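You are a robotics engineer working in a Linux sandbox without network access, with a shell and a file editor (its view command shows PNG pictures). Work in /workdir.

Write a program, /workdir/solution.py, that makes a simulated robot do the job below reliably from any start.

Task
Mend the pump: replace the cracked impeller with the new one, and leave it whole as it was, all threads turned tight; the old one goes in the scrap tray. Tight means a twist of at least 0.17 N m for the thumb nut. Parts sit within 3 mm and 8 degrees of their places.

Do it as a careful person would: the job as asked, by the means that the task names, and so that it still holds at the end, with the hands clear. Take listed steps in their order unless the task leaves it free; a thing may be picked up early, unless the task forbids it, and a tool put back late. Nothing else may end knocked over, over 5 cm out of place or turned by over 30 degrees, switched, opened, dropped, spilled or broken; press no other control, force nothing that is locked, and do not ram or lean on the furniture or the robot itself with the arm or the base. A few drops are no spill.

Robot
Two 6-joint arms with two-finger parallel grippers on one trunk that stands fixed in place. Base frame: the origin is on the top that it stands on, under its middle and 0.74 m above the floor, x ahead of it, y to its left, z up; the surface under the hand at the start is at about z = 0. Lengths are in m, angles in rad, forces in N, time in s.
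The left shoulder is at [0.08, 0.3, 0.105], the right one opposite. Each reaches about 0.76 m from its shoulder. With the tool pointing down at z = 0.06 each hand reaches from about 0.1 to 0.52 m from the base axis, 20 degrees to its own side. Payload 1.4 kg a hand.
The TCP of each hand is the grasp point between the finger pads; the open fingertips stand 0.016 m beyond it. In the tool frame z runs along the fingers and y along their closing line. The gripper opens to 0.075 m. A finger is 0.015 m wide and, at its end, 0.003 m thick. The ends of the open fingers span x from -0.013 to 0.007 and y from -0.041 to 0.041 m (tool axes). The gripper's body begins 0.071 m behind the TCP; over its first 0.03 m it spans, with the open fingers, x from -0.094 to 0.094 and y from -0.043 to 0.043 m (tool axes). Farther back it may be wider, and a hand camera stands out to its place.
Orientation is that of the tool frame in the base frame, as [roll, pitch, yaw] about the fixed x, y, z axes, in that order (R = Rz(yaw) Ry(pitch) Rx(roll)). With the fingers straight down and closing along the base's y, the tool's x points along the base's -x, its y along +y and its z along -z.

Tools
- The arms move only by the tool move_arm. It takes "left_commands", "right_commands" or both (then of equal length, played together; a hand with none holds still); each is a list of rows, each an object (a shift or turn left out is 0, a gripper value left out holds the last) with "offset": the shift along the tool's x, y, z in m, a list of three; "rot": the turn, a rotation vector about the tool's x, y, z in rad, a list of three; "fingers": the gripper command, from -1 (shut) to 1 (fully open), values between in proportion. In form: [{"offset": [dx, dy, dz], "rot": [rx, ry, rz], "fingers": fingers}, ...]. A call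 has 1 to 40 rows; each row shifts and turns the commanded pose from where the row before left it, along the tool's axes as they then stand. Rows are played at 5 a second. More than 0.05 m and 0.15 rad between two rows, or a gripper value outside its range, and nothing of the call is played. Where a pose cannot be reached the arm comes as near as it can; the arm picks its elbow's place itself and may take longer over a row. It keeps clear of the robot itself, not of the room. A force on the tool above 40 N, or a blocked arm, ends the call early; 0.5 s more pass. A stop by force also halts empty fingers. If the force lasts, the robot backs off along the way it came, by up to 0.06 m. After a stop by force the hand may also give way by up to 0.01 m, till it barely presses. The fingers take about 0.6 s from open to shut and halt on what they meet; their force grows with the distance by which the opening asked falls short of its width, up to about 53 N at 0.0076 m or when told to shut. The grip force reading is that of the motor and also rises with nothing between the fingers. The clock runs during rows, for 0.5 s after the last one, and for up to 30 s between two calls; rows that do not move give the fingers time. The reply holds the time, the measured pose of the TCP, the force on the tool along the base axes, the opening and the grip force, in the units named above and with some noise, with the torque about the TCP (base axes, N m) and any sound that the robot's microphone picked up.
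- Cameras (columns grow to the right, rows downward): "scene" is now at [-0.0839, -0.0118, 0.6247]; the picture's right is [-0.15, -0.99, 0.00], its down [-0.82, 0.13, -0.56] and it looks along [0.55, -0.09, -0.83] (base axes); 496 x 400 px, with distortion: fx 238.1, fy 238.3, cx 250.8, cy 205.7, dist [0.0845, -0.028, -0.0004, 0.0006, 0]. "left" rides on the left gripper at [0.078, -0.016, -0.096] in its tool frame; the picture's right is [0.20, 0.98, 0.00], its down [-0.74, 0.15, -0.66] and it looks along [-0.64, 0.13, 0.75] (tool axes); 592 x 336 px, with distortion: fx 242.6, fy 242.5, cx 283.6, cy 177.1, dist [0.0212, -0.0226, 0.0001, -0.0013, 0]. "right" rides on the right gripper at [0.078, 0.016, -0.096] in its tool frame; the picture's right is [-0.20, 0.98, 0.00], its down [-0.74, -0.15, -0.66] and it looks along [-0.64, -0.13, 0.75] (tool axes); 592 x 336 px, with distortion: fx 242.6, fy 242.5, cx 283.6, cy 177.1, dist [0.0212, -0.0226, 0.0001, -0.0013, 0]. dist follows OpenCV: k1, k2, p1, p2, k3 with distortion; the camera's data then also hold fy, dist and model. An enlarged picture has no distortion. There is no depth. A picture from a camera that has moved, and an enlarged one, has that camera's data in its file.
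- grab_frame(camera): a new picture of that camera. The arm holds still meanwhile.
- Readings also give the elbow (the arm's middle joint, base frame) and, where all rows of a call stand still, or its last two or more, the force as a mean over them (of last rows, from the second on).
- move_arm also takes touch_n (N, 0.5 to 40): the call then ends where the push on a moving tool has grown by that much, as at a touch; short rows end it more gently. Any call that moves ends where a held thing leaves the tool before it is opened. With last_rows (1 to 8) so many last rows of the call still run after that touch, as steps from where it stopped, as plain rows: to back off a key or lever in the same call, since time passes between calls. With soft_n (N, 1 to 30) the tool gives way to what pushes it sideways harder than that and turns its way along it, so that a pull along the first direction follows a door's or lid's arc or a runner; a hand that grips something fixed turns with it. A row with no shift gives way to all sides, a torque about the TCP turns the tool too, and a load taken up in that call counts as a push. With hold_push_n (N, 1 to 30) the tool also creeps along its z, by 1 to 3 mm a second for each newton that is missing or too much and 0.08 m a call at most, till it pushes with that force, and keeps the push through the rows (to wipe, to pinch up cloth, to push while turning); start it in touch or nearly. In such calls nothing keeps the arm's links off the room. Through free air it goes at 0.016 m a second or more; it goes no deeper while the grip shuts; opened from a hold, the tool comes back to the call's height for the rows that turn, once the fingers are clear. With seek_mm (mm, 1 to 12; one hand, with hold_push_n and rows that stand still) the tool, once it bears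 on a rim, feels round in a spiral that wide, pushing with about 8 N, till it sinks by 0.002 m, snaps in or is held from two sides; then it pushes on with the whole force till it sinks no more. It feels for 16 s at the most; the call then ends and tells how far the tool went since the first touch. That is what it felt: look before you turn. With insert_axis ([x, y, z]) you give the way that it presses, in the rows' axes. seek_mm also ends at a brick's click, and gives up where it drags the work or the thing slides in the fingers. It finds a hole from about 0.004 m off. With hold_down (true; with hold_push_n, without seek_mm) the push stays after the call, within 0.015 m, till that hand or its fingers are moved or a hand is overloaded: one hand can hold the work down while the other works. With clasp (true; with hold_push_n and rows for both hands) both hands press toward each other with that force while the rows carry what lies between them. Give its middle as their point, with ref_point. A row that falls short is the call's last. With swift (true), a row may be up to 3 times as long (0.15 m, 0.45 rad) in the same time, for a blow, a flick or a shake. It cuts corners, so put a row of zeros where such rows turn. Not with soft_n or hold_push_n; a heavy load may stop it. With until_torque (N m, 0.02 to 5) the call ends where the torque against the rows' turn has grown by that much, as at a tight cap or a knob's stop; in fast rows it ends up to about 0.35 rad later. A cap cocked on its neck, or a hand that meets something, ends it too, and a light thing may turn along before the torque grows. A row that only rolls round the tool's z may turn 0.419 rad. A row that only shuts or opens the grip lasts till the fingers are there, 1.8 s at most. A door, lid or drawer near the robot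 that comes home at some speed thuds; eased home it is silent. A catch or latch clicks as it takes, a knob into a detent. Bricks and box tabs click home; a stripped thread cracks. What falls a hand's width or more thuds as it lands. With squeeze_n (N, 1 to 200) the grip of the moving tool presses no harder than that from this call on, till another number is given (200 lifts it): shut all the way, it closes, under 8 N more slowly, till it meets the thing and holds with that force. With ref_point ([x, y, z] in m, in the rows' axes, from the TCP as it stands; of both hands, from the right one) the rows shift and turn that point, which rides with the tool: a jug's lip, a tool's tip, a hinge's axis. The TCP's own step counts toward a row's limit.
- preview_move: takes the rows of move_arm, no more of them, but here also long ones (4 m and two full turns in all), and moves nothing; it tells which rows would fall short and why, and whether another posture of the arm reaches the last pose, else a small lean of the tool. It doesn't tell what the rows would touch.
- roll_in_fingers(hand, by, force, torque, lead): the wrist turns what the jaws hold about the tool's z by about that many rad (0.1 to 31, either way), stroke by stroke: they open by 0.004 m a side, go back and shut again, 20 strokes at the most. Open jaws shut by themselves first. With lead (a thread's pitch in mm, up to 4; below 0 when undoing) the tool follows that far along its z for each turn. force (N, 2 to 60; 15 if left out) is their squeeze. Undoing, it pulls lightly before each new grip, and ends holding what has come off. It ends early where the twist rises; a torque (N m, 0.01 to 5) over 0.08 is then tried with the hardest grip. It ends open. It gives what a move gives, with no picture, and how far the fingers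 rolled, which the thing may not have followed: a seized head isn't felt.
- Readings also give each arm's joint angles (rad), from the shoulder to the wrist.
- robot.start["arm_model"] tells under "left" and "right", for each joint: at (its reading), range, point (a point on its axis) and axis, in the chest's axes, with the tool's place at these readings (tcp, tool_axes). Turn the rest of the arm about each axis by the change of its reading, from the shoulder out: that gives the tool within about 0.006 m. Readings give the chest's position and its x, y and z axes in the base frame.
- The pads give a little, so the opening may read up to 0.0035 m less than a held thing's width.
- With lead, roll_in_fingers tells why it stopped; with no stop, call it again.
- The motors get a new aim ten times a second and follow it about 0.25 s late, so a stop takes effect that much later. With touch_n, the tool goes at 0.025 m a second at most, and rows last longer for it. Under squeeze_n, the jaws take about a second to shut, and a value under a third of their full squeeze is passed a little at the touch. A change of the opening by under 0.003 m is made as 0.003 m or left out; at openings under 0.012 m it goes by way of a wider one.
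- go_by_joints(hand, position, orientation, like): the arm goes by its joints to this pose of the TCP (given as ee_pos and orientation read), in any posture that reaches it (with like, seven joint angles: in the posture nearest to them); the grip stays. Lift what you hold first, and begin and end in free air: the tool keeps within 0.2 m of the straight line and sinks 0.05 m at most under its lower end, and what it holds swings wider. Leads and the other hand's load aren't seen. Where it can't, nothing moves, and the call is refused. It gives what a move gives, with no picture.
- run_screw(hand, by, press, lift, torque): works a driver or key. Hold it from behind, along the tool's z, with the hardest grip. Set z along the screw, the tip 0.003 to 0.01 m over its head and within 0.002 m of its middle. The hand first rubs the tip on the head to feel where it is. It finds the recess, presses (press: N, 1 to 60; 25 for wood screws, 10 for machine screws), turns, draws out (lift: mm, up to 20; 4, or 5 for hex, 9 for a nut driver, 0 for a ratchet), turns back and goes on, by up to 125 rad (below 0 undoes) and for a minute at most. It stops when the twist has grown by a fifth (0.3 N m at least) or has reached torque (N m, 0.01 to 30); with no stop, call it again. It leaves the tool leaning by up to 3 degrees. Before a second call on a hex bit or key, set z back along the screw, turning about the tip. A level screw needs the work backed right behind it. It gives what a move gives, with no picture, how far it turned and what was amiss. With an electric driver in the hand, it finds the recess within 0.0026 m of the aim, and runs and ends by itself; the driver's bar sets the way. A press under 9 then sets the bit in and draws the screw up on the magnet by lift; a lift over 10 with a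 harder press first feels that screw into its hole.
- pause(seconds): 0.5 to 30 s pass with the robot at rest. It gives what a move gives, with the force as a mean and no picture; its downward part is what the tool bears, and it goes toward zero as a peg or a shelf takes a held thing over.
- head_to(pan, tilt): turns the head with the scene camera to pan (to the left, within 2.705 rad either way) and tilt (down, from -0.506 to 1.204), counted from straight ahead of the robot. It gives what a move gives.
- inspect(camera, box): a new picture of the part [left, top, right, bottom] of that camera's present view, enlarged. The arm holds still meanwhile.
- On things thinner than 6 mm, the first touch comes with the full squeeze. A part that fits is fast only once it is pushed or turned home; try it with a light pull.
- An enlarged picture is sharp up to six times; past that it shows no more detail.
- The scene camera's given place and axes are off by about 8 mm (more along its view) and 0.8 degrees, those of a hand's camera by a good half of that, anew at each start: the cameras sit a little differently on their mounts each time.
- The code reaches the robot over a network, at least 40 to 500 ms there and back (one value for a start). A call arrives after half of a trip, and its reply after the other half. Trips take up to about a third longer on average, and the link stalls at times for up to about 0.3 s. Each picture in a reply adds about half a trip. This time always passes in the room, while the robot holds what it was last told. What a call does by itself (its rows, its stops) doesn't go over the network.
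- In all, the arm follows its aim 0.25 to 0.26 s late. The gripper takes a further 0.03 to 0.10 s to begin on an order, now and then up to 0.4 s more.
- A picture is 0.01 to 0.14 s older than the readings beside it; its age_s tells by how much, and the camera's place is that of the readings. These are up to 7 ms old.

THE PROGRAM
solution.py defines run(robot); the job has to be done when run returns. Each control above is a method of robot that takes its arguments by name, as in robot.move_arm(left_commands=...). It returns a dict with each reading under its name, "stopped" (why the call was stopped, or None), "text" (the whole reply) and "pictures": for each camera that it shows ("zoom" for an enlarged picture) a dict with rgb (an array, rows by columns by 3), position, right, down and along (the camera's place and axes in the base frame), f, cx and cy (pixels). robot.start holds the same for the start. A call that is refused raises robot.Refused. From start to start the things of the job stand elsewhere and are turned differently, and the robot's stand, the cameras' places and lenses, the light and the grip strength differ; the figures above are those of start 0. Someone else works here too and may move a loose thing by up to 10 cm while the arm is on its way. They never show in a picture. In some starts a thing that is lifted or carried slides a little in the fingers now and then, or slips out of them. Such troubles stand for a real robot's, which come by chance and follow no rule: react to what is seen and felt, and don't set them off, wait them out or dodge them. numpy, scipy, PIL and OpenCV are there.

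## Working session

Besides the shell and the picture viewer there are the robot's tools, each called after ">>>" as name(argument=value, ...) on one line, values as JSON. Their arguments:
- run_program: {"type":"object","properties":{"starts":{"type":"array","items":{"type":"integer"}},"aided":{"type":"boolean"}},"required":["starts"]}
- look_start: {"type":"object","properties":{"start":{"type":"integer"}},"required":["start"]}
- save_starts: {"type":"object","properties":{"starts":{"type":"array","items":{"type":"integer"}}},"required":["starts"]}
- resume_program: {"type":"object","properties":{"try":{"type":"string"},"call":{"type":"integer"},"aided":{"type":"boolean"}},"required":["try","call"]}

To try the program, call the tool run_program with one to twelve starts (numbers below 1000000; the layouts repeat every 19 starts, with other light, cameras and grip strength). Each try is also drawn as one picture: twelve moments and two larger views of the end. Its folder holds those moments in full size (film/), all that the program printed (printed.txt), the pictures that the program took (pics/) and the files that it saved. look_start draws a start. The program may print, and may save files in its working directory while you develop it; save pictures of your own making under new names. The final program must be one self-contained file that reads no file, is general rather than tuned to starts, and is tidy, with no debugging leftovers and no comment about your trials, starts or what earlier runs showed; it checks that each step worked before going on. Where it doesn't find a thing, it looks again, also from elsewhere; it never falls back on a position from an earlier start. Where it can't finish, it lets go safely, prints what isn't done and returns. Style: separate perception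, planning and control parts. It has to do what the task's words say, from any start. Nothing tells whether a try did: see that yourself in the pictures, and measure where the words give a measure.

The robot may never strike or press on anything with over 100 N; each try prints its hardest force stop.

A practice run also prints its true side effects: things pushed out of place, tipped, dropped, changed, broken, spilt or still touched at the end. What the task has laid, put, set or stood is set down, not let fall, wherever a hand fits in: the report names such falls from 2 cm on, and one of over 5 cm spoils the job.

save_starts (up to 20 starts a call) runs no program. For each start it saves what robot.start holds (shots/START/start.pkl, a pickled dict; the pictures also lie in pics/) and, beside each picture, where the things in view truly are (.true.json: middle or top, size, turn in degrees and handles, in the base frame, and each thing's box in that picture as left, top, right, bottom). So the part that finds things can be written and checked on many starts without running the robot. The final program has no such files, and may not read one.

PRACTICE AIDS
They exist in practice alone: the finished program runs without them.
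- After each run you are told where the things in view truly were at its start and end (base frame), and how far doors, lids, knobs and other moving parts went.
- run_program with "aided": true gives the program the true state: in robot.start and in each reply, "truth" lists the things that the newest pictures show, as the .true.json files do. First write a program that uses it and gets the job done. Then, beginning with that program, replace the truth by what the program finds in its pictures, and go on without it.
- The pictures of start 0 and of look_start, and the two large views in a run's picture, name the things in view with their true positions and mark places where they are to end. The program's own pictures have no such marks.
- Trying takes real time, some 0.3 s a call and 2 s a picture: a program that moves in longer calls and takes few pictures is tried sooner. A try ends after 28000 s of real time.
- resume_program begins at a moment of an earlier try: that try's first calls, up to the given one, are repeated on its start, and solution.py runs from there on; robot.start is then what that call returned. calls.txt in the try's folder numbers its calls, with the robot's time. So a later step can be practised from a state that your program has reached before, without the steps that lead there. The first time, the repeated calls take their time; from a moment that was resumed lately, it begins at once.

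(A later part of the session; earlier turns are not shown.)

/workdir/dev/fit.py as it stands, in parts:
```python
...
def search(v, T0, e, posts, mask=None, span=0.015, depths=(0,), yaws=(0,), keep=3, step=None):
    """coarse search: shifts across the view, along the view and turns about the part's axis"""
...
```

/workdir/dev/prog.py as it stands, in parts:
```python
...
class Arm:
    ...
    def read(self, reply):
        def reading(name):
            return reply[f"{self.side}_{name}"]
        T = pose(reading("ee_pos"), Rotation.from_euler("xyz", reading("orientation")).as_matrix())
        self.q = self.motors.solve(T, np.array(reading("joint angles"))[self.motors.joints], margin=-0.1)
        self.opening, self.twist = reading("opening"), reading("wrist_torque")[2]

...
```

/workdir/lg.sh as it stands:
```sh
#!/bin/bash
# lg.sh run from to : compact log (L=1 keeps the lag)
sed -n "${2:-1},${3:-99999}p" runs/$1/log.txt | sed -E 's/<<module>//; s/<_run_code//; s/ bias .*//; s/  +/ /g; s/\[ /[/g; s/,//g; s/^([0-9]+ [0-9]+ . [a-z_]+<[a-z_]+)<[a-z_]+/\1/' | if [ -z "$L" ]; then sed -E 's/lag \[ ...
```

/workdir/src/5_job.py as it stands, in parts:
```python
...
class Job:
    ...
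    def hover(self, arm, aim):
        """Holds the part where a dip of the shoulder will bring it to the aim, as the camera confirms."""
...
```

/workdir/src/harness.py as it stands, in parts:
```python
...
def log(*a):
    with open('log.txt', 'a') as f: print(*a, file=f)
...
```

```bash
cd /workdir && n=$(grep -n "STEP 7" runs/024_start4/log.txt | cut -d: -f1); ./lg.sh 024_start4 $n $((n+75)) | grep -v corrected
```

```text
=== STEP 7 put the cover on
366 577 l travel<pick_up [280.4 318.9 63.6] [-0.1 0.1] roll -0.01 f [0.9 0.6 1.4] mz -0.03 w 0.0465
 fit 67 pick_up<put_in<put_on_cover 0.69 174 at [283.2 319.1 -0.6] by [0.5 1.9 -0.8] [0.5 -0.1 8.0] 1.4s
368 580 l travel<pick_up [280.8 320.9 48.7] [-0.2 -0.0] roll -0.01 f [0.0 -1.1 0.4] mz 0.03 w 0.0465
 fit 68 pick_up<put_in<put_on_cover 0.69 170 at [283.4 319.1 -0.7] by [0.1 0.0 -0.1] [0.1 -0.0 0.3] 0.1s
370 581 l move<come_down_on [281.5 319.8 44.8] [-0.1 0.1] roll -0.00 f [-0.3 0.5 0.1] mz 0.0 w 0.0465
371 582 l settle<come_down_on [282.2 319.6 44.5] [0.2 -0.4] roll 0.00 f [1.9 0.6 0.8] mz -0.04 w 0.0465
372 584 l move<come_down_on [281.3 320.0 22.0] [-0.3 -0.0] roll -0.00 f [0.2 0.2 0.1] mz -0.02 w 0.0465
 T pump cover (0.278 0.315 0.013) -40.0 0
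373 586 l shut<close_on [281.4 320.4 22.0] [-0.2 -0.3] roll -0.00 f [1.1 -0.9 -0.1] mz -0.05 w 0.0252
 T pump cover (0.276 0.316 0.027) -40.0 0
374 587 l move<pick_up [277.9 321.2 37.2] [-0.4 -0.2] roll -0.01 f [-0.2 -0.5 -4.3] mz 0.02 w 0.0252 part [279.7 321.3 14.4]
 T pump cover (0.293 0.027 0.111) -100.0 0
375 592 l travel<mate [298.8 32.3 121.8] [-0.9 -0.2] roll -0.12 f [-1.1 1.9 -3.3] mz 0.03 w 0.0252 part [299.5 30.6 99.1]
 T pump cover (0.293 0.027 0.11) -100.0 0
 fit 69 sight_pump<hover<mate 0.88 156 at [286.9 55.6 0.5] by [2.2 2.0 0.5] [-0.2 -0.1 0.2] 0.0s
 fit 70 regard_grip<hover<mate 0.63 128 at [297.8 28.2 97.6] by [0.3 0.0 -0.9] [0.3 -0.1 -0.7] 0.0s
 T pump cover (0.277 0.055 0.106) -99.0 1
377 594 l move<hover [281.5 57.9 116.6] [-0.5 -1.0] roll -0.11 f [1.7 -2.3 -1.7] mz -0.01 w 0.0252 part [282.8 56.0 93.0]
 T pump cover (0.278 0.054 0.104) -98.0 1
378 595 l settle<hover [282.1 56.9 114.7] [-0.2 -1.3] roll -0.12 f [1.5 -1.9 -2.3] mz -0.01 w 0.0252 part [283.5 54.8 91.1]
 T pump cover (0.278 0.054 0.103) -98.0 1
379 596 l settle<hover [282.2 56.4 113.3] [-0.1 -1.4] roll -0.11 f [1.1 -1.3 -2.4] mz 0.0 w 0.0252 part [283.6 54.3 89.7]
 T pump cover (0.279 0.054 0.103) -98.0 1
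380 598 l settle<hover [281.6 55.9 114.2] [-0.0 -1.6] roll -0.11 f [2.3 -2.0 -2.6] mz -0.02 w 0.0252 part [283.0 53.7 90.7]
 T pump cover (0.279 0.054 0.104) -98.0 2
381 599 l settle<hover [282.7 56.4 115.0] [0.5 -1.4] roll -0.11 f [2.4 -1.6 -2.0] mz -0.03 w 0.0252 part [284.4 54.2 91.4]
 T pump cover (0.279 0.055 0.103) -98.0 2
382 600 l settle<hover [282.2 56.7 114.2] [0.4 -1.5] roll -0.11 f [0.7 -2.1 -2.3] mz 0.0 w 0.0252 part [283.8 54.5 90.6]
 T pump cover (0.279 0.055 0.104) -98.0 2
383 602 l settle<hover [282.1 56.7 114.6] [0.5 -1.6] roll -0.11 f [3.1 -0.8 -2.9] mz 0.06 w 0.0252 part [283.8 54.5 91.0]
 fit 71 sight_pump<hover<mate 0.67 56 at [284.9 51.9 -0.2] by [0.2 -1.7 -0.2] [-0.2 -0.1 -0.1] 0.0s
 fit 72 regard_grip<hover<mate 0.70 145 at [283.7 55.8 91.4] by [-0.0 -0.0 0.1] [-0.2 -0.2 0.2] 0.0s
 T pump cover (0.278 0.054 0.107) -99.0 1
385 603 l settle<hover [281.0 58.1 117.5] [-0.4 -1.2] roll -0.11 f [-1.9 1.9 -4.6] mz 0.03 w 0.0252 part [282.3 56.0 94.0]
 T pump cover (0.278 0.054 0.105) -99.0 1
386 604 l settle<hover [281.4 57.6 115.6] [-0.6 -0.9] roll -0.11 f [-1.6 2.2 -5.1] mz -0.01 w 0.0252 part [282.6 55.6 92.0]
 T pump cover (0.279 0.053 0.103) -99.0 1
387 606 l settle<hover [282.5 55.9 114.5] [-0.2 -1.3] roll -0.12 f [1.6 -3.0 -2.5] mz 0.01 w 0.0252 part [283.9 53.8 91.0]
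 T pump cover (0.279 0.053 0.102) -98.0 1
388 607 l settle<hover [282.1 56.6 112.7] [-0.2 -1.2] roll -0.11 f [1.4 -2.0 -1.9] mz -0.03 w 0.0252 part [283.5 54.5 89.2]
389 608 l settle<hover [281.8 56.6 113.2] [-0.1 -1.3] roll -0.12 f [0.8 -1.4 -2.8] mz 0.01 w 0.0252 part [283.2 54.5 89.7]
390 609 l settle<hover [282.1 56.9 113.3] [-0.1 -1.3] roll -0.12 f [0.8 -1.5 -3.3] mz 0.01 w 0.0252 part [283.5 54.8 89.8]
 fit 73 sight_pump<hover<mate 0.67 56 at [284.7 53.8 0.1] by [-0.1 0.2 0.1] [0.0 0.0 0.0] 0.0s
 fit 74 regard_grip<hover<mate 0.70 144 at [283.6 54.7 89.8] by [0.0 0.0 0.1] [-0.0 0.1 1.2] 0.0s
 T pump cover (0.279 0.053 0.103) -100.0 1
392 611 l settle<hover [282.5 56.5 113.7] [-0.3 -1.7] roll -0.14 f [1.3 -2.0 -1.8] mz 0.03 w 0.0252 part [283.8 54.2 90.3]
393 612 l settle<hover [282.7 56.4 114.2] [-0.1 -1.7] roll -0.13 f [0.9 -1.4 -2.3] mz -0.07 w 0.0252 part [284.1 54.1 90.8]
394 614 l settle<hover [282.6 56.3 114.2] [-0.1 -1.7] roll -0.14 f [1.0 -1.3 -3.8] mz -0.01 w 0.0252 part [284.0 54.0 90.7]
 T pump cover (0.279 0.053 0.104) -100.0 2
395 615 l settle<hover [282.4 55.7 114.5] [-0.0 -1.8] roll -0.14 f [1.5 -2.0 -2.1] mz 0.01 w 0.0252 part [283.8 53.3 91.1]
 T pump cover (0.28 0.054 0.103) -100.0 1
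396 616 l settle<hover [283.0 57.3 114.1] [0.2 -1.4] roll -0.14 f [2.3 -2.4 -1.4] mz -0.03 w 0.0252 part [284.5 55.1 90.7]
 T pump cover (0.277 0.055 0.106) -100.0 1
397 617 l settle<hover [280.8 58.5 116.6] [-0.8 -1.1] roll -0.13 f [-2.4 1.8 -3.8] mz 0.0 w 0.0252 part [281.9 56.5 93.2]
 fit 75 sight_pump<hover<mate 0.65 56 at [284.2 54.1 -0.3] by [-0.5 0.5 -0.3] [0.1 0.1 0.1] 0.0s
 fit 76 regard_grip<hover<mate 0.68 144 at [282.2 56.1 93.4] by [0.0 -0.0 -0.0] [0.0 -0.1 -0.9] 0.0s
399 619 l settle<hover [282.1 57.6 116.6] [-0.5 -0.9] roll -0.12 f [-1.0 1.3 -3.5] mz -0.02 w 0.0252 part [283.3 55.6 93.1]
 T pump cover (0.279 0.053 0.105) -99.0 1
400 620 l settle<hover [282.6 56.1 115.8] [-0.3 -1.3] roll -0.12 f [0.4 -0.7 -2.3] mz 0.02 w 0.0252 part [284.0 54.0 92.3]
401 621 l settle<hover [282.1 55.7 115.9] [-0.2 -1.4] roll -0.12 f [2.0 -1.1 -1.6] mz -0.03 w 0.0252 part [283.5 53.5 92.4]
 T pump cover (0.279 0.053 0.104) -99.0 1
402 623 l settle<hover [282.9 55.8 115.5] [0.0 -1.4] roll -0.12 f [1.4 -2.3 -1.4] mz 0.05 w 0.0252 part [284.4 53.6 92.1]
 fit 77 sight_pump<hover<mate 0.67 56 at [285.5 53.0 0.3] by [0.8 -0.5 0.3] [-0.1 -0.2 -0.1] 0.0s
 fit 78 regard_grip<hover<mate 0.67 144 at [283.8 54.0 91.7] by [-0.0 -0.0 -0.0] [-0.0 0.1 -0.4] 0.0s
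 T pump cover (0.277 0.055 0.101) -99.0 1
404 625 l dip<mate [280.4 57.6 111.8] [-0.8 -0.6] roll -0.12 f [-2.2 2.1 -0.5] mz 0.01 w 0.0252 part [281.5 55.7 88.2]
 T pump cover (0.278 0.055 0.101) -98.0 0
405 626 l slide<mate [281.7 58.1 111.8] [-1.1 -0.4] roll -0.12 f [-1.0 0.7 -1.7] mz 0.04 w 0.0252 part [282.7 56.4 88.3]
 T pump cover (0.278 0.055 0.101) -98.0 1
406 627 l relax<slide [281.5 58.6 112.2] [-1.1 -0.4] roll -0.12 f [1.6 -2.9 -0.7] mz 0.01 w 0.0252 part [282.5 56.9 88.7]
```

```bash
cd /workdir && python dev/show.py 024_start4 /tmp/a.png 67 68 70 72; ./lg.sh 024_start18 286 293
```

```text
164 303 l slide<draw_out [342.5 56.5 99.0] [-0.5 0.7] roll -0.01 f [-2.2 1.4 -4.2] mz 0.03 w 0.0252 part [343.5 55.7 75.1]
 T pump cover (0.329 0.053 0.092) -90.0 0
165 305 l slide<draw_out [342.0 56.6 103.9] [-0.6 0.6] roll -0.01 f [-1.2 2.2 -4.2] mz -0.01 w 0.0252 part [342.9 55.7 80.0]
 T pump cover (0.33 0.053 0.096) -90.0 0
166 306 l slide<draw_out [341.7 56.3 107.9] [-0.4 0.7] roll -0.01 f [-1.3 1.7 -3.4] mz -0.01 w 0.0252 part [342.7 55.5 84.0]
!! 167 move_arm stopped in row 3 (left hand): the held thing left the tool; the commanded pose is now the measured one stopped in row 3 (left hand): the held thing left the tool; the command
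168 308 l slide<draw_out [341.8 57.0 116.1] [-0.5 0.7] roll -0.01 f [0.1 1.0 -0.1] mz 0.0 w 0.0
Traceback (most recent call last):
```

View /tmp/a.png

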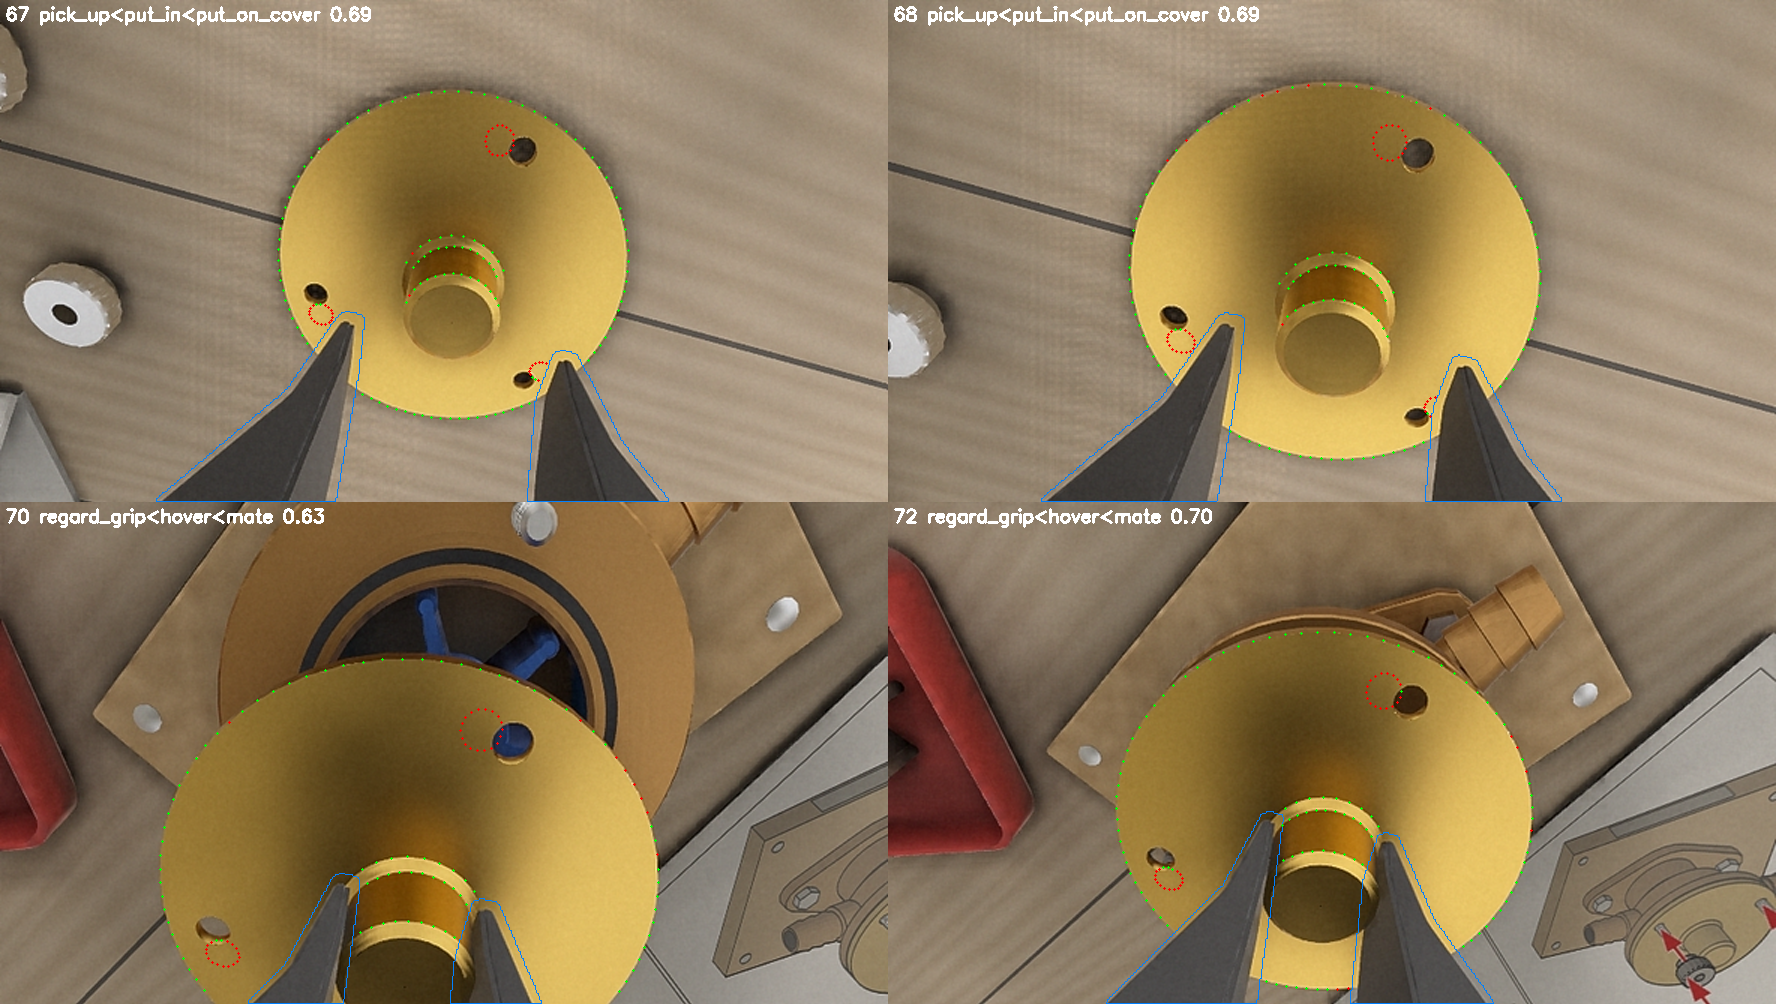

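```bash
cd /workdir && grep -h '!!' runs/024_*/log.txt | cut -c1-200; grep -n "TRUE SEARCH" runs/024_*/log.txt; n=$(grep -n "STEP 9" runs/024_start16/log.txt | cut -d: -f1); ./lg.sh 024_start16 $n $((n+70)) | grep -v corrected
```

```text
!! 167 move_arm stopped in row 3 (left hand): the held thing left the tool; the commanded pose is now the measured one stopped in row 3 (left hand): the held thing left the tool; the commanded pose is
=== STEP 9 screw on thumb nut 2
406 627 l travel<pick_up [156.9 0.3 65.4] [-0.0 -0.3] roll 0.01 f [-0.3 -0.8 1.0] mz 0.01 w 0.0426
 fit 86 pick_up<screw_on 0.97 64 at [166.3 0.1 0.4] by [4.8 -0.2 -0.3] [0.1 -0.0 0.0] 0.1s
408 629 l travel<pick_up [164.9 -0.4 40.4] [0.1 0.0] roll 0.00 f [0.5 -0.3 0.0] mz 0.03 w 0.0426
 fit 87 pick_up<screw_on 0.80 64 at [168.3 0.7 -0.5] by [1.9 0.7 -1.0] [-0.2 -0.0 -0.0] 0.1s
410 630 l move<come_down_on [165.4 0.3 35.0] [-0.1 0.2] roll 0.00 f [-1.0 -0.5 0.6] mz 0.0 w 0.0426
411 631 l settle<come_down_on [165.8 0.1 35.2] [-0.1 0.1] roll 0.00 f [-0.1 -0.3 0.2] mz 0.06 w 0.0426
412 632 l settle<come_down_on [165.9 -0.1 34.8] [-0.1 -0.0] roll 0.00 f [-1.1 0.3 -0.1] mz 0.01 w 0.0426
413 634 l settle<come_down_on [166.0 0.1 34.7] [-0.1 -0.0] roll 0.00 f [-0.2 -0.2 0.8] mz 0.02 w 0.0426
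414 635 l settle<come_down_on [166.0 0.1 34.7] [-0.1 -0.0] roll 0.00 f [-1.6 0.3 0.1] mz 0.0 w 0.0426
415 636 l move<come_down_on [166.0 0.1 24.1] [0.1 -0.1] roll 0.00 f [-0.5 -0.5 0.9] mz 0.01 w 0.0426
 T thumb nut (0.167 -0.003 0.008) -43.0 0
416 637 l shut<close_on [164.5 -0.3 24.5] [0.1 -0.1] roll 0.01 f [-0.7 2.8 0.1] mz 0.01 w 0.0216
 T thumb nut (0.167 -0.003 0.019) -43.0 0
417 638 l move<pick_up [163.9 0.2 35.9] [0.0 0.1] roll 0.01 f [-0.2 -0.3 -0.6] mz -0.01 w 0.0216 part [164.0 0.2 10.9]
 T thumb nut (0.255 0.085 0.108) 98.0 0
418 642 l travel<mate [254.0 91.6 123.5] [-0.2 0.5] roll 2.06 f [2.1 -1.3 -0.1] mz -0.04 w 0.0216 part [253.9 91.9 98.5]
 fit 88 sight_pump<hover<mate 0.77 199 at [278.5 56.9 0.7] by [1.8 1.0 0.7] [0.2 -0.3 0.4] 0.0s
 fit 89 regard_grip<hover<mate 1.00 32 at [252.6 90.9 98.9] by [-0.3 -0.4 1.0] [0.2 0.2 -0.0] 0.0s
 T thumb nut (0.256 0.086 0.1) 98.0 1
420 643 l move<hover [253.8 91.9 114.9] [0.7 -0.4] roll 2.05 f [1.3 -0.6 0.0] mz -0.01 w 0.0216 part [253.9 91.4 90.9]
 T thumb nut (0.258 0.086 0.102) 101.0 2
421 644 l settle<hover [254.5 91.4 116.7] [1.3 -0.5] roll 2.09 f [1.3 -1.1 -0.1] mz -0.02 w 0.0216 part [254.8 90.9 92.7]
 T thumb nut (0.257 0.086 0.1) 99.0 2
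422 646 l settle<hover [254.8 92.0 114.8] [1.4 -0.5] roll 2.06 f [-0.9 0.1 0.0] mz -0.03 w 0.0216 part [255.1 91.5 90.8]
 T thumb nut (0.258 0.086 0.101) 101.0 2
423 647 l settle<hover [254.2 90.4 116.6] [1.7 -0.8] roll 2.09 f [1.1 -0.7 0.1] mz -0.04 w 0.0216 part [254.7 89.7 92.6]
 T thumb nut (0.257 0.086 0.1) 101.0 2
424 648 l settle<hover [254.5 91.7 115.4] [1.6 -0.6] roll 2.09 f [-0.3 -0.1 0.9] mz 0.03 w 0.0216 part [254.9 91.0 91.4]
 T thumb nut (0.259 0.087 0.1) 100.0 3
425 649 l settle<hover [255.1 91.5 114.7] [2.1 -0.4] roll 2.07 f [1.3 -0.6 1.2] mz 0.03 w 0.0216 part [255.7 91.0 90.7]
 T thumb nut (0.257 0.086 0.099) 100.0 2
426 650 l settle<hover [254.1 91.6 114.7] [1.5 -0.9] roll 2.08 f [-0.4 -1.6 -0.4] mz 0.04 w 0.0216 part [254.4 90.8 90.7]
 fit 90 sight_pump<hover<mate 0.75 190 at [276.6 55.7 -0.1] by [-0.1 -0.2 -0.1] [0.0 -0.0 0.1] 0.0s
 fit 91 regard_grip<hover<mate 1.00 44 at [254.6 91.2 90.5] by [0.0 0.0 -0.3] [-0.4 0.0 -0.0] 0.0s
 T thumb nut (0.258 0.086 0.101) 101.0 3
428 652 l settle<hover [254.8 92.0 116.6] [2.0 -1.0] roll 2.10 f [0.5 -1.5 0.4] mz -0.01 w 0.0216 part [255.4 91.3 92.4]
 T thumb nut (0.258 0.087 0.099) 99.0 2
429 653 l settle<hover [254.9 92.1 113.8] [1.2 0.3] roll 2.06 f [-2.1 1.7 -1.5] mz 0.01 w 0.0216 part [255.2 91.9 89.6]
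 T thumb nut (0.259 0.087 0.102) 101.0 2
430 654 l settle<hover [255.4 91.5 117.1] [1.7 -0.1] roll 2.09 f [2.5 -0.2 0.1] mz 0.0 w 0.0216 part [255.9 91.1 92.9]
 fit 92 sight_pump<hover<mate 0.75 188 at [275.7 55.0 0.1] by [-1.0 -1.0 0.1] [0.0 -0.0 -0.2] 0.0s
 fit 93 regard_grip<hover<mate 1.00 37 at [256.7 91.9 93.0] by [-0.0 -0.2 0.3] [-0.1 0.0 -0.0] 0.0s
 T thumb nut (0.257 0.086 0.096) 101.0 2
432 656 l dip<mate [254.6 91.7 110.3] [0.5 0.7] roll 2.09 f [-1.5 1.7 3.3] mz -0.03 w 0.0216 part [254.5 91.5 86.3]
433 657 l slide<mate [255.4 92.2 110.5] [0.4 0.5] roll 2.09 f [0.6 -0.2 5.9] mz 0.04 w 0.0216 part [255.4 91.9 86.5]
434 658 l relax<slide [254.8 91.7 111.0] [0.5 0.6] roll 2.09 f [-0.1 0.5 -0.6] mz 0.0 w 0.0216 part [254.7 91.4 87.0]
 T thumb nut (0.256 0.085 0.098) 99.0 1
435 659 l slide<mate [254.2 92.0 113.2] [0.0 0.7] roll 2.06 f [-1.9 1.6 -0.9] mz 0.0 w 0.0216 part [253.9 91.7 89.2]
 T thumb nut (0.256 0.085 0.099) 99.0 1
436 660 l slide<mate [254.5 92.1 114.7] [0.1 0.6] roll 2.06 f [0.0 0.5 -1.2] mz 0.03 w 0.0216 part [254.3 91.8 90.7]
437 662 l slide<mate [254.4 91.9 114.7] [0.1 0.6] roll 2.06 f [-0.8 -0.5 -1.2] mz 0.02 w 0.0216 part [254.2 91.6 90.7]
438 662 l relax<slide [253.8 91.1 114.5] [0.1 0.6] roll 2.06 f [1.3 -1.1 0.3] mz -0.02 w 0.0216 part [253.6 90.8 90.5]
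 fit 94 sight_pump<hover<mate 0.77 195 at [276.8 56.2 -0.2] by [0.1 0.3 -0.2] [0.0 0.0 0.0] 0.0s
 fit 95 regard_grip<hover<mate 1.00 44 at [253.5 90.4 90.8] by [-0.0 -0.2 0.2] [-0.1 -0.1 0.0] 0.0s
 T thumb nut (0.258 0.087 0.102) 101.0 2
440 664 l settle<hover [255.5 92.1 117.4] [1.1 0.8] roll 2.09 f [2.1 -0.9 0.3] mz -0.03 w 0.0216 part [255.7 91.7 93.6]
 fit 96 sight_pump<hover<mate 0.74 188 at [276.7 55.8 0.2] by [0.1 -0.1 0.2] [0.0 -0.0 -0.1] 0.0s
 fit 97 regard_grip<hover<mate 1.00 34 at [255.7 91.7 93.6] by [-0.0 -0.2 0.2] [-0.0 0.1 0.0] 0.0s
442 666 l dip<mate [253.9 91.6 110.2] [-0.0 1.6] roll 2.09 f [-1.3 0.9 4.0] mz 0.0 w 0.0216 part [253.7 91.4 86.6]
 T thumb nut (0.256 0.086 0.096) 100.0 2
443 667 l slide<mate [254.8 92.8 110.7] [0.8 0.6] roll 2.09 f [0.2 -1.4 4.0] mz 0.01 w 0.0216 part [254.8 92.1 87.1]
444 668 l relax<slide [253.8 92.0 111.0] [0.9 0.7] roll 2.09 f [0.4 -0.9 1.1] mz -0.04 w 0.0216 part [253.9 91.4 87.4]
 T thumb nut (0.256 0.086 0.097) 98.0 2
445 669 l slide<mate [254.1 92.4 112.2] [0.3 0.6] roll 2.06 f [-2.3 1.2 -1.7] mz 0.05 w 0.0216 part [253.9 91.8 88.6]
 T thumb nut (0.255 0.086 0.098) 98.0 2
```

```bash
cd /workdir && python dev/show.py 024_start16 /tmp/a.png 92 93 96 97; grep -n "find_camera" runs/024_start*/log.txt | cut -c1-150; grep -E "^ +T thumb nut" runs/024_start16/log.txt | tail -22 | cut -c19-
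```

```text
runs/024_start11/log.txt:15:   fit 6 find_camera<meet_pump<begin 0.95 148 at [304.2 293.0 142.1] by [0.1 -2.8 1.6] [-0.0 -0.3 -0.2] 0.4s
runs/024_start11/log.txt:330:   fit 35 find_camera<meet_pump<draw_out 0.95 151 at [399.9 -294.1 121.7] by [3.3 1.0 -2.4] [-0.2 -0.2 0.2] 0.4s
runs/024_start16/log.txt:15:   fit 6 find_camera<meet_pump<begin 0.85 146 at [397.7 295.4 122.1] by [-1.0 0.3 6.0] [-0.2 0.1 -0.1] 0.4s
runs/024_start16/log.txt:319:   fit 35 find_camera<meet_pump<draw_out 0.87 144 at [396.8 -294.4 132.4] by [-1.4 0.2 7.0] [-0.3 -0.0 0.3] 0.3s
runs/024_start18/log.txt:15:   fit 6 find_camera<meet_pump<begin 0.73 149 at [392.2 299.6 121.2] by [-4.6 4.3 1.8] [-0.0 -0.1 -0.1] 0.4s
runs/024_start4/log.txt:15:   fit 6 find_camera<meet_pump<begin 0.89 150 at [394.4 293.7 121.2] by [-1.7 -1.5 0.6] [0.2 -0.3 -0.0] 0.4s
(0.255, 0.085, 0.097) 98.0 2
(0.255, 0.085, 0.098) 98.0 2
(0.257, 0.085, 0.1) 101.0 3
(0.257, 0.087, 0.096) 99.0 3
(0.255, 0.085, 0.096) 99.0 3
(0.255, 0.085, 0.096) 99.0 2
(0.254, 0.084, 0.098) 98.0 2
(0.256, 0.084, 0.1) 98.0 2
(0.257, 0.087, 0.098) 100.0 3
(0.256, 0.087, 0.097) 99.0 3
(0.257, 0.087, 0.097) 99.0 3
(0.256, 0.086, 0.097) 98.0 3
(0.257, 0.086, 0.097) 98.0 3
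(0.256, 0.085, 0.098) 98.0 2
(0.257, 0.086, 0.098) 98.0 3
(0.257, 0.086, 0.098) 99.0 3
(0.256, 0.086, 0.099) 98.0 3
(0.257, 0.086, 0.097) 99.0 3
(0.255, 0.084, 0.096) 98.0 3
(0.255, 0.083, 0.096) 98.0 2
(0.255, 0.083, 0.096) 99.0 2
(0.254, 0.086, 0.097) 98.0 2
```

View /tmp/a.png

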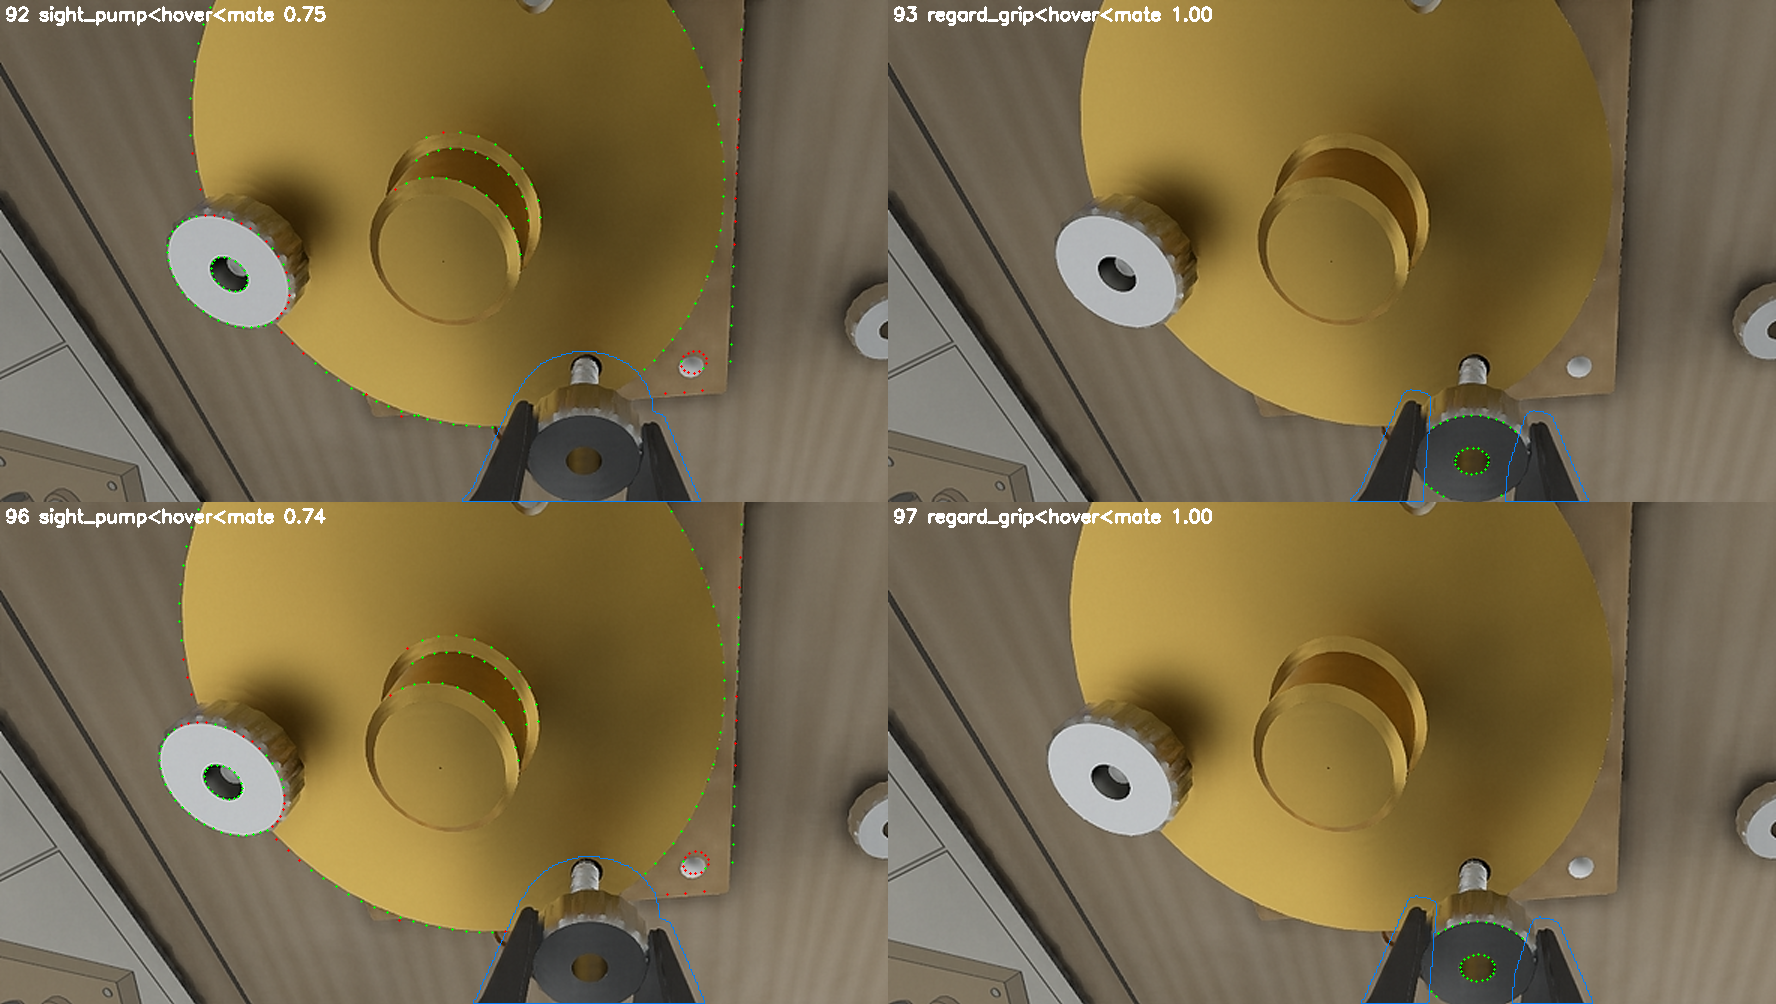

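```bash
cd /workdir && cat > dev/dips.py <<'E'
import sys,re
for run in sys.argv[1:]:
    L=open('/workdir/runs/%s/log.txt'%run).read().split('\n'); T=None; prev=None; step=''
    for i,l in enumerate(L):
        if l.startswith('==='): step=l[9:]
        if l.strip().startswith('T '): T=l.strip()[2:]
        m=re.search(r'regard_grip<hover.* at (\[.*?\])',l)
        if m: prev=(m.group(1),T)
        if 'dip<mate' in l:
            print(run[4:],step[:22],'seen',prev[0],'true',re.sub(r'^[a-z ]*','',prev[1]),'-> ',l.split('part')[1],'f',re.search(r' f (\[.*?\])',l).group(1),'true',re.sub(r'^[a-z ]*','',T))
E
python dev/dips.py 024_start16 022_start0; grep "sight_pump<hover" runs/024_start16/log.txt | tail -22 | cut -c35-110
```

```text
start16 6 fit the new impeller seen [277.9 55.8 74.7] true (0.278, 0.053, 0.096) -90.0 2 ->   [277.2 56.3 68.7] f [-0.9, 1.5, 1.7] true (0.279, 0.052, 0.091) -89.0 1
start16 7 put the cover on seen [274.8 56.1 90.3] true (0.278, 0.052, 0.103) -90.0 2 ->   [273.9 55.8 88.1] f [-0.1, 1.6, 0.5] true (0.277, 0.052, 0.101) -90.0 1
start16 7 put the cover on seen [276.8 56.6 91.6] true (0.28, 0.052, 0.104) -89.0 1 ->   [276.1 56.3 84.2] f [0.0, 0.7, -1.6] true (0.28, 0.052, 0.097) -89.0 1
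start16 8 screw on thumb nut 1 seen [317.5 56.5 91.5] true (0.319, 0.053, 0.101) 94.0 2 ->   [318.0 57.0 80.2] f [0.5, 1.2, 0.3] true (0.321, 0.052, 0.09) 94.0 0
start16 9 screw on thumb nut 2 seen [256.7 91.9 93.0] true (0.259, 0.087, 0.102) 101.0 2 ->   [254.5 91.5 86.3] f [-1.5, 1.7, 3.3] true (0.257, 0.086, 0.096) 101.0 2
start16 9 screw on thumb nut 2 seen [255.7 91.7 93.6] true (0.258, 0.087, 0.102) 101.0 2 ->   [253.7 91.4 86.6] f [-1.3, 0.9, 4.0] true (0.258, 0.087, 0.102) 101.0 2
start16 9 screw on thumb nut 2 seen [255.3 91.7 90.9] true (0.258, 0.087, 0.099) 101.0 2 ->   [253.3 91.4 87.2] f [-1.3, 1.7, 3.7] true (0.257, 0.087, 0.096) 101.0 2
start16 9 screw on thumb nut 2 seen [253.9 92.9 88.6] true (0.256, 0.088, 0.096) 99.0 2 ->   [252.8 91.4 87.9] f [-1.3, 2.3, 3.9] true (0.256, 0.088, 0.096) 99.0 2
start16 9 screw on thumb nut 2 seen [254.1 92.0 91.5] true (0.256, 0.087, 0.099) 99.0 3 ->   [251.7 92.3 87.5] f [-1.3, 3.3, 3.0] true (0.255, 0.088, 0.096) 99.0 3
start16 9 screw on thumb nut 2 seen [253.5 89.8 91.9] true (0.256, 0.085, 0.1) 101.0 3 ->   [251.1 89.9 87.0] f [-2.2, 2.5, 4.6] true (0.254, 0.086, 0.096) 101.0 2
start16 9 screw on thumb nut 2 seen [254.2 91.6 88.3] true (0.257, 0.087, 0.096) 99.0 3 ->   [252.6 90.2 86.9] f [-0.9, 0.8, 4.6] true (0.255, 0.085, 0.096) 99.0 3
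start16 9 screw on thumb nut 2 seen [254.7 90.7 89.7] true (0.257, 0.086, 0.097) 99.0 3 ->   [251.8 89.0 87.0] f [-0.5, 1.0, 2.9] true (0.255, 0.084, 0.096) 98.0 3
start0 6 fit the new impeller seen [330.0 -47.3 77.7] true (0.33, -0.048, 0.097) -30.0 1 ->   [329.2 -47.6 71.2] f [-4.1, -2.4, 1.9] true (0.33, -0.048, 0.091) -31.0 2
start0 7 put the cover on seen [330.0 -48.8 87.6] true (0.33, -0.049, 0.099) -90.0 1 ->   [330.2 -48.5 77.0] f [-0.1, -0.1, -2.0] true (0.331, -0.048, 0.089) -90.0 2
start0 8 screw on thumb nut 1 seen [370.7 -48.2 92.8] true (0.372, -0.049, 0.102) -128.0 0 ->   [369.6 -47.7 82.2] f [-1.0, -0.9, 0.7] true (0.371, -0.048, 0.091) -128.0 1
start0 9 screw on thumb nut 2 seen [309.6 -12.7 91.5] true (0.31, -0.014, 0.101) 91.0 1 ->   [307.3 -11.7 80.5] f [-2.8, -3.2, -0.6] true (0.31, -0.012, 0.09) 91.0 0
start0 10 screw on thumb nut  seen [309.6 -83.8 91.9] true (0.311, -0.085, 0.102) 104.0 0 ->   [308.3 -83.3 81.9] f [-1.6, -0.6, -0.3] true (0.31, -0.083, 0.092) 104.0 2
.76 187 at [274.9 54.9 0.1] by [-1.7 -1.1 0.1] [0.0 -0.0 -0.4] 0.0s
.76 192 at [278.2 56.9 0.1] by [1.5 0.9 0.1] [0.0 -0.0 0.3] 0.0s
.75 190 at [277.2 56.4 0.0] by [0.6 0.5 0.0] [0.1 -0.1 0.0] 0.1s
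.76 182 at [275.3 54.7 0.0] by [-1.3 -1.2 0.0] [-0.0 0.1 -0.2] 0.1s
.76 185 at [276.2 56.3 -0.7] by [-0.4 0.4 -0.7] [0.2 0.1 -0.1] 0.0s
.77 190 at [276.7 55.5 0.7] by [-0.0 -0.4 0.7] [-0.1 -0.1 0.0] 0.1s
.77 187 at [277.1 56.1 -0.2] by [0.5 0.2 -0.2] [0.1 -0.1 0.0] 0.0s
.76 185 at [276.3 55.8 0.2] by [-0.4 -0.2 0.2] [-0.1 0.0 0.1] 0.0s
.76 191 at [278.4 57.2 -0.4] by [1.7 1.2 -0.4] [0.0 0.0 0.3] 0.0s
.75 187 at [275.4 54.6 0.4] by [-1.2 -1.3 0.4] [-0.1 0.0 -0.3] 0.0s
.77 189 at [276.8 56.1 -0.1] by [0.1 0.2 -0.1] [0.0 -0.0 0.1] 0.0s
.75 193 at [276.9 56.2 0.3] by [0.3 0.2 0.3] [-0.0 -0.0 0.1] 0.0s
.76 191 at [276.2 56.1 -0.5] by [-0.5 0.1 -0.5] [0.1 0.0 -0.1] 0.0s
.76 195 at [277.7 56.7 0.2] by [1.0 0.7 0.2] [-0.0 0.1 0.2] 0.0s
.78 189 at [275.7 55.3 -0.2] by [-1.0 -0.7 -0.2] [0.1 -0.0 -0.3] 0.0s
.76 194 at [277.8 56.5 -0.0] by [1.1 0.5 -0.0] [-0.1 -0.0 0.3] 0.0s
.77 189 at [275.4 55.0 0.4] by [-1.2 -0.9 0.4] [0.0 -0.0 -0.2] 0.0s
.77 195 at [276.8 56.2 -0.2] by [0.1 0.2 -0.2] [-0.0 0.0 0.0] 0.0s
.76 189 at [276.7 55.9 0.1] by [0.1 -0.1 0.1] [0.0 -0.1 -0.1] 0.0s
.76 191 at [276.9 56.0 0.1] by [0.2 0.0 0.1] [-0.0 0.1 0.0] 0.0s
.79 191 at [276.5 55.8 -0.1] by [-0.2 -0.2 -0.1] [0.0 -0.0 0.0] 0.0s
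.78 191 at [276.9 56.1 -0.1] by [0.2 0.1 -0.1] [0.0 -0.1 -0.0] 0.0s
```

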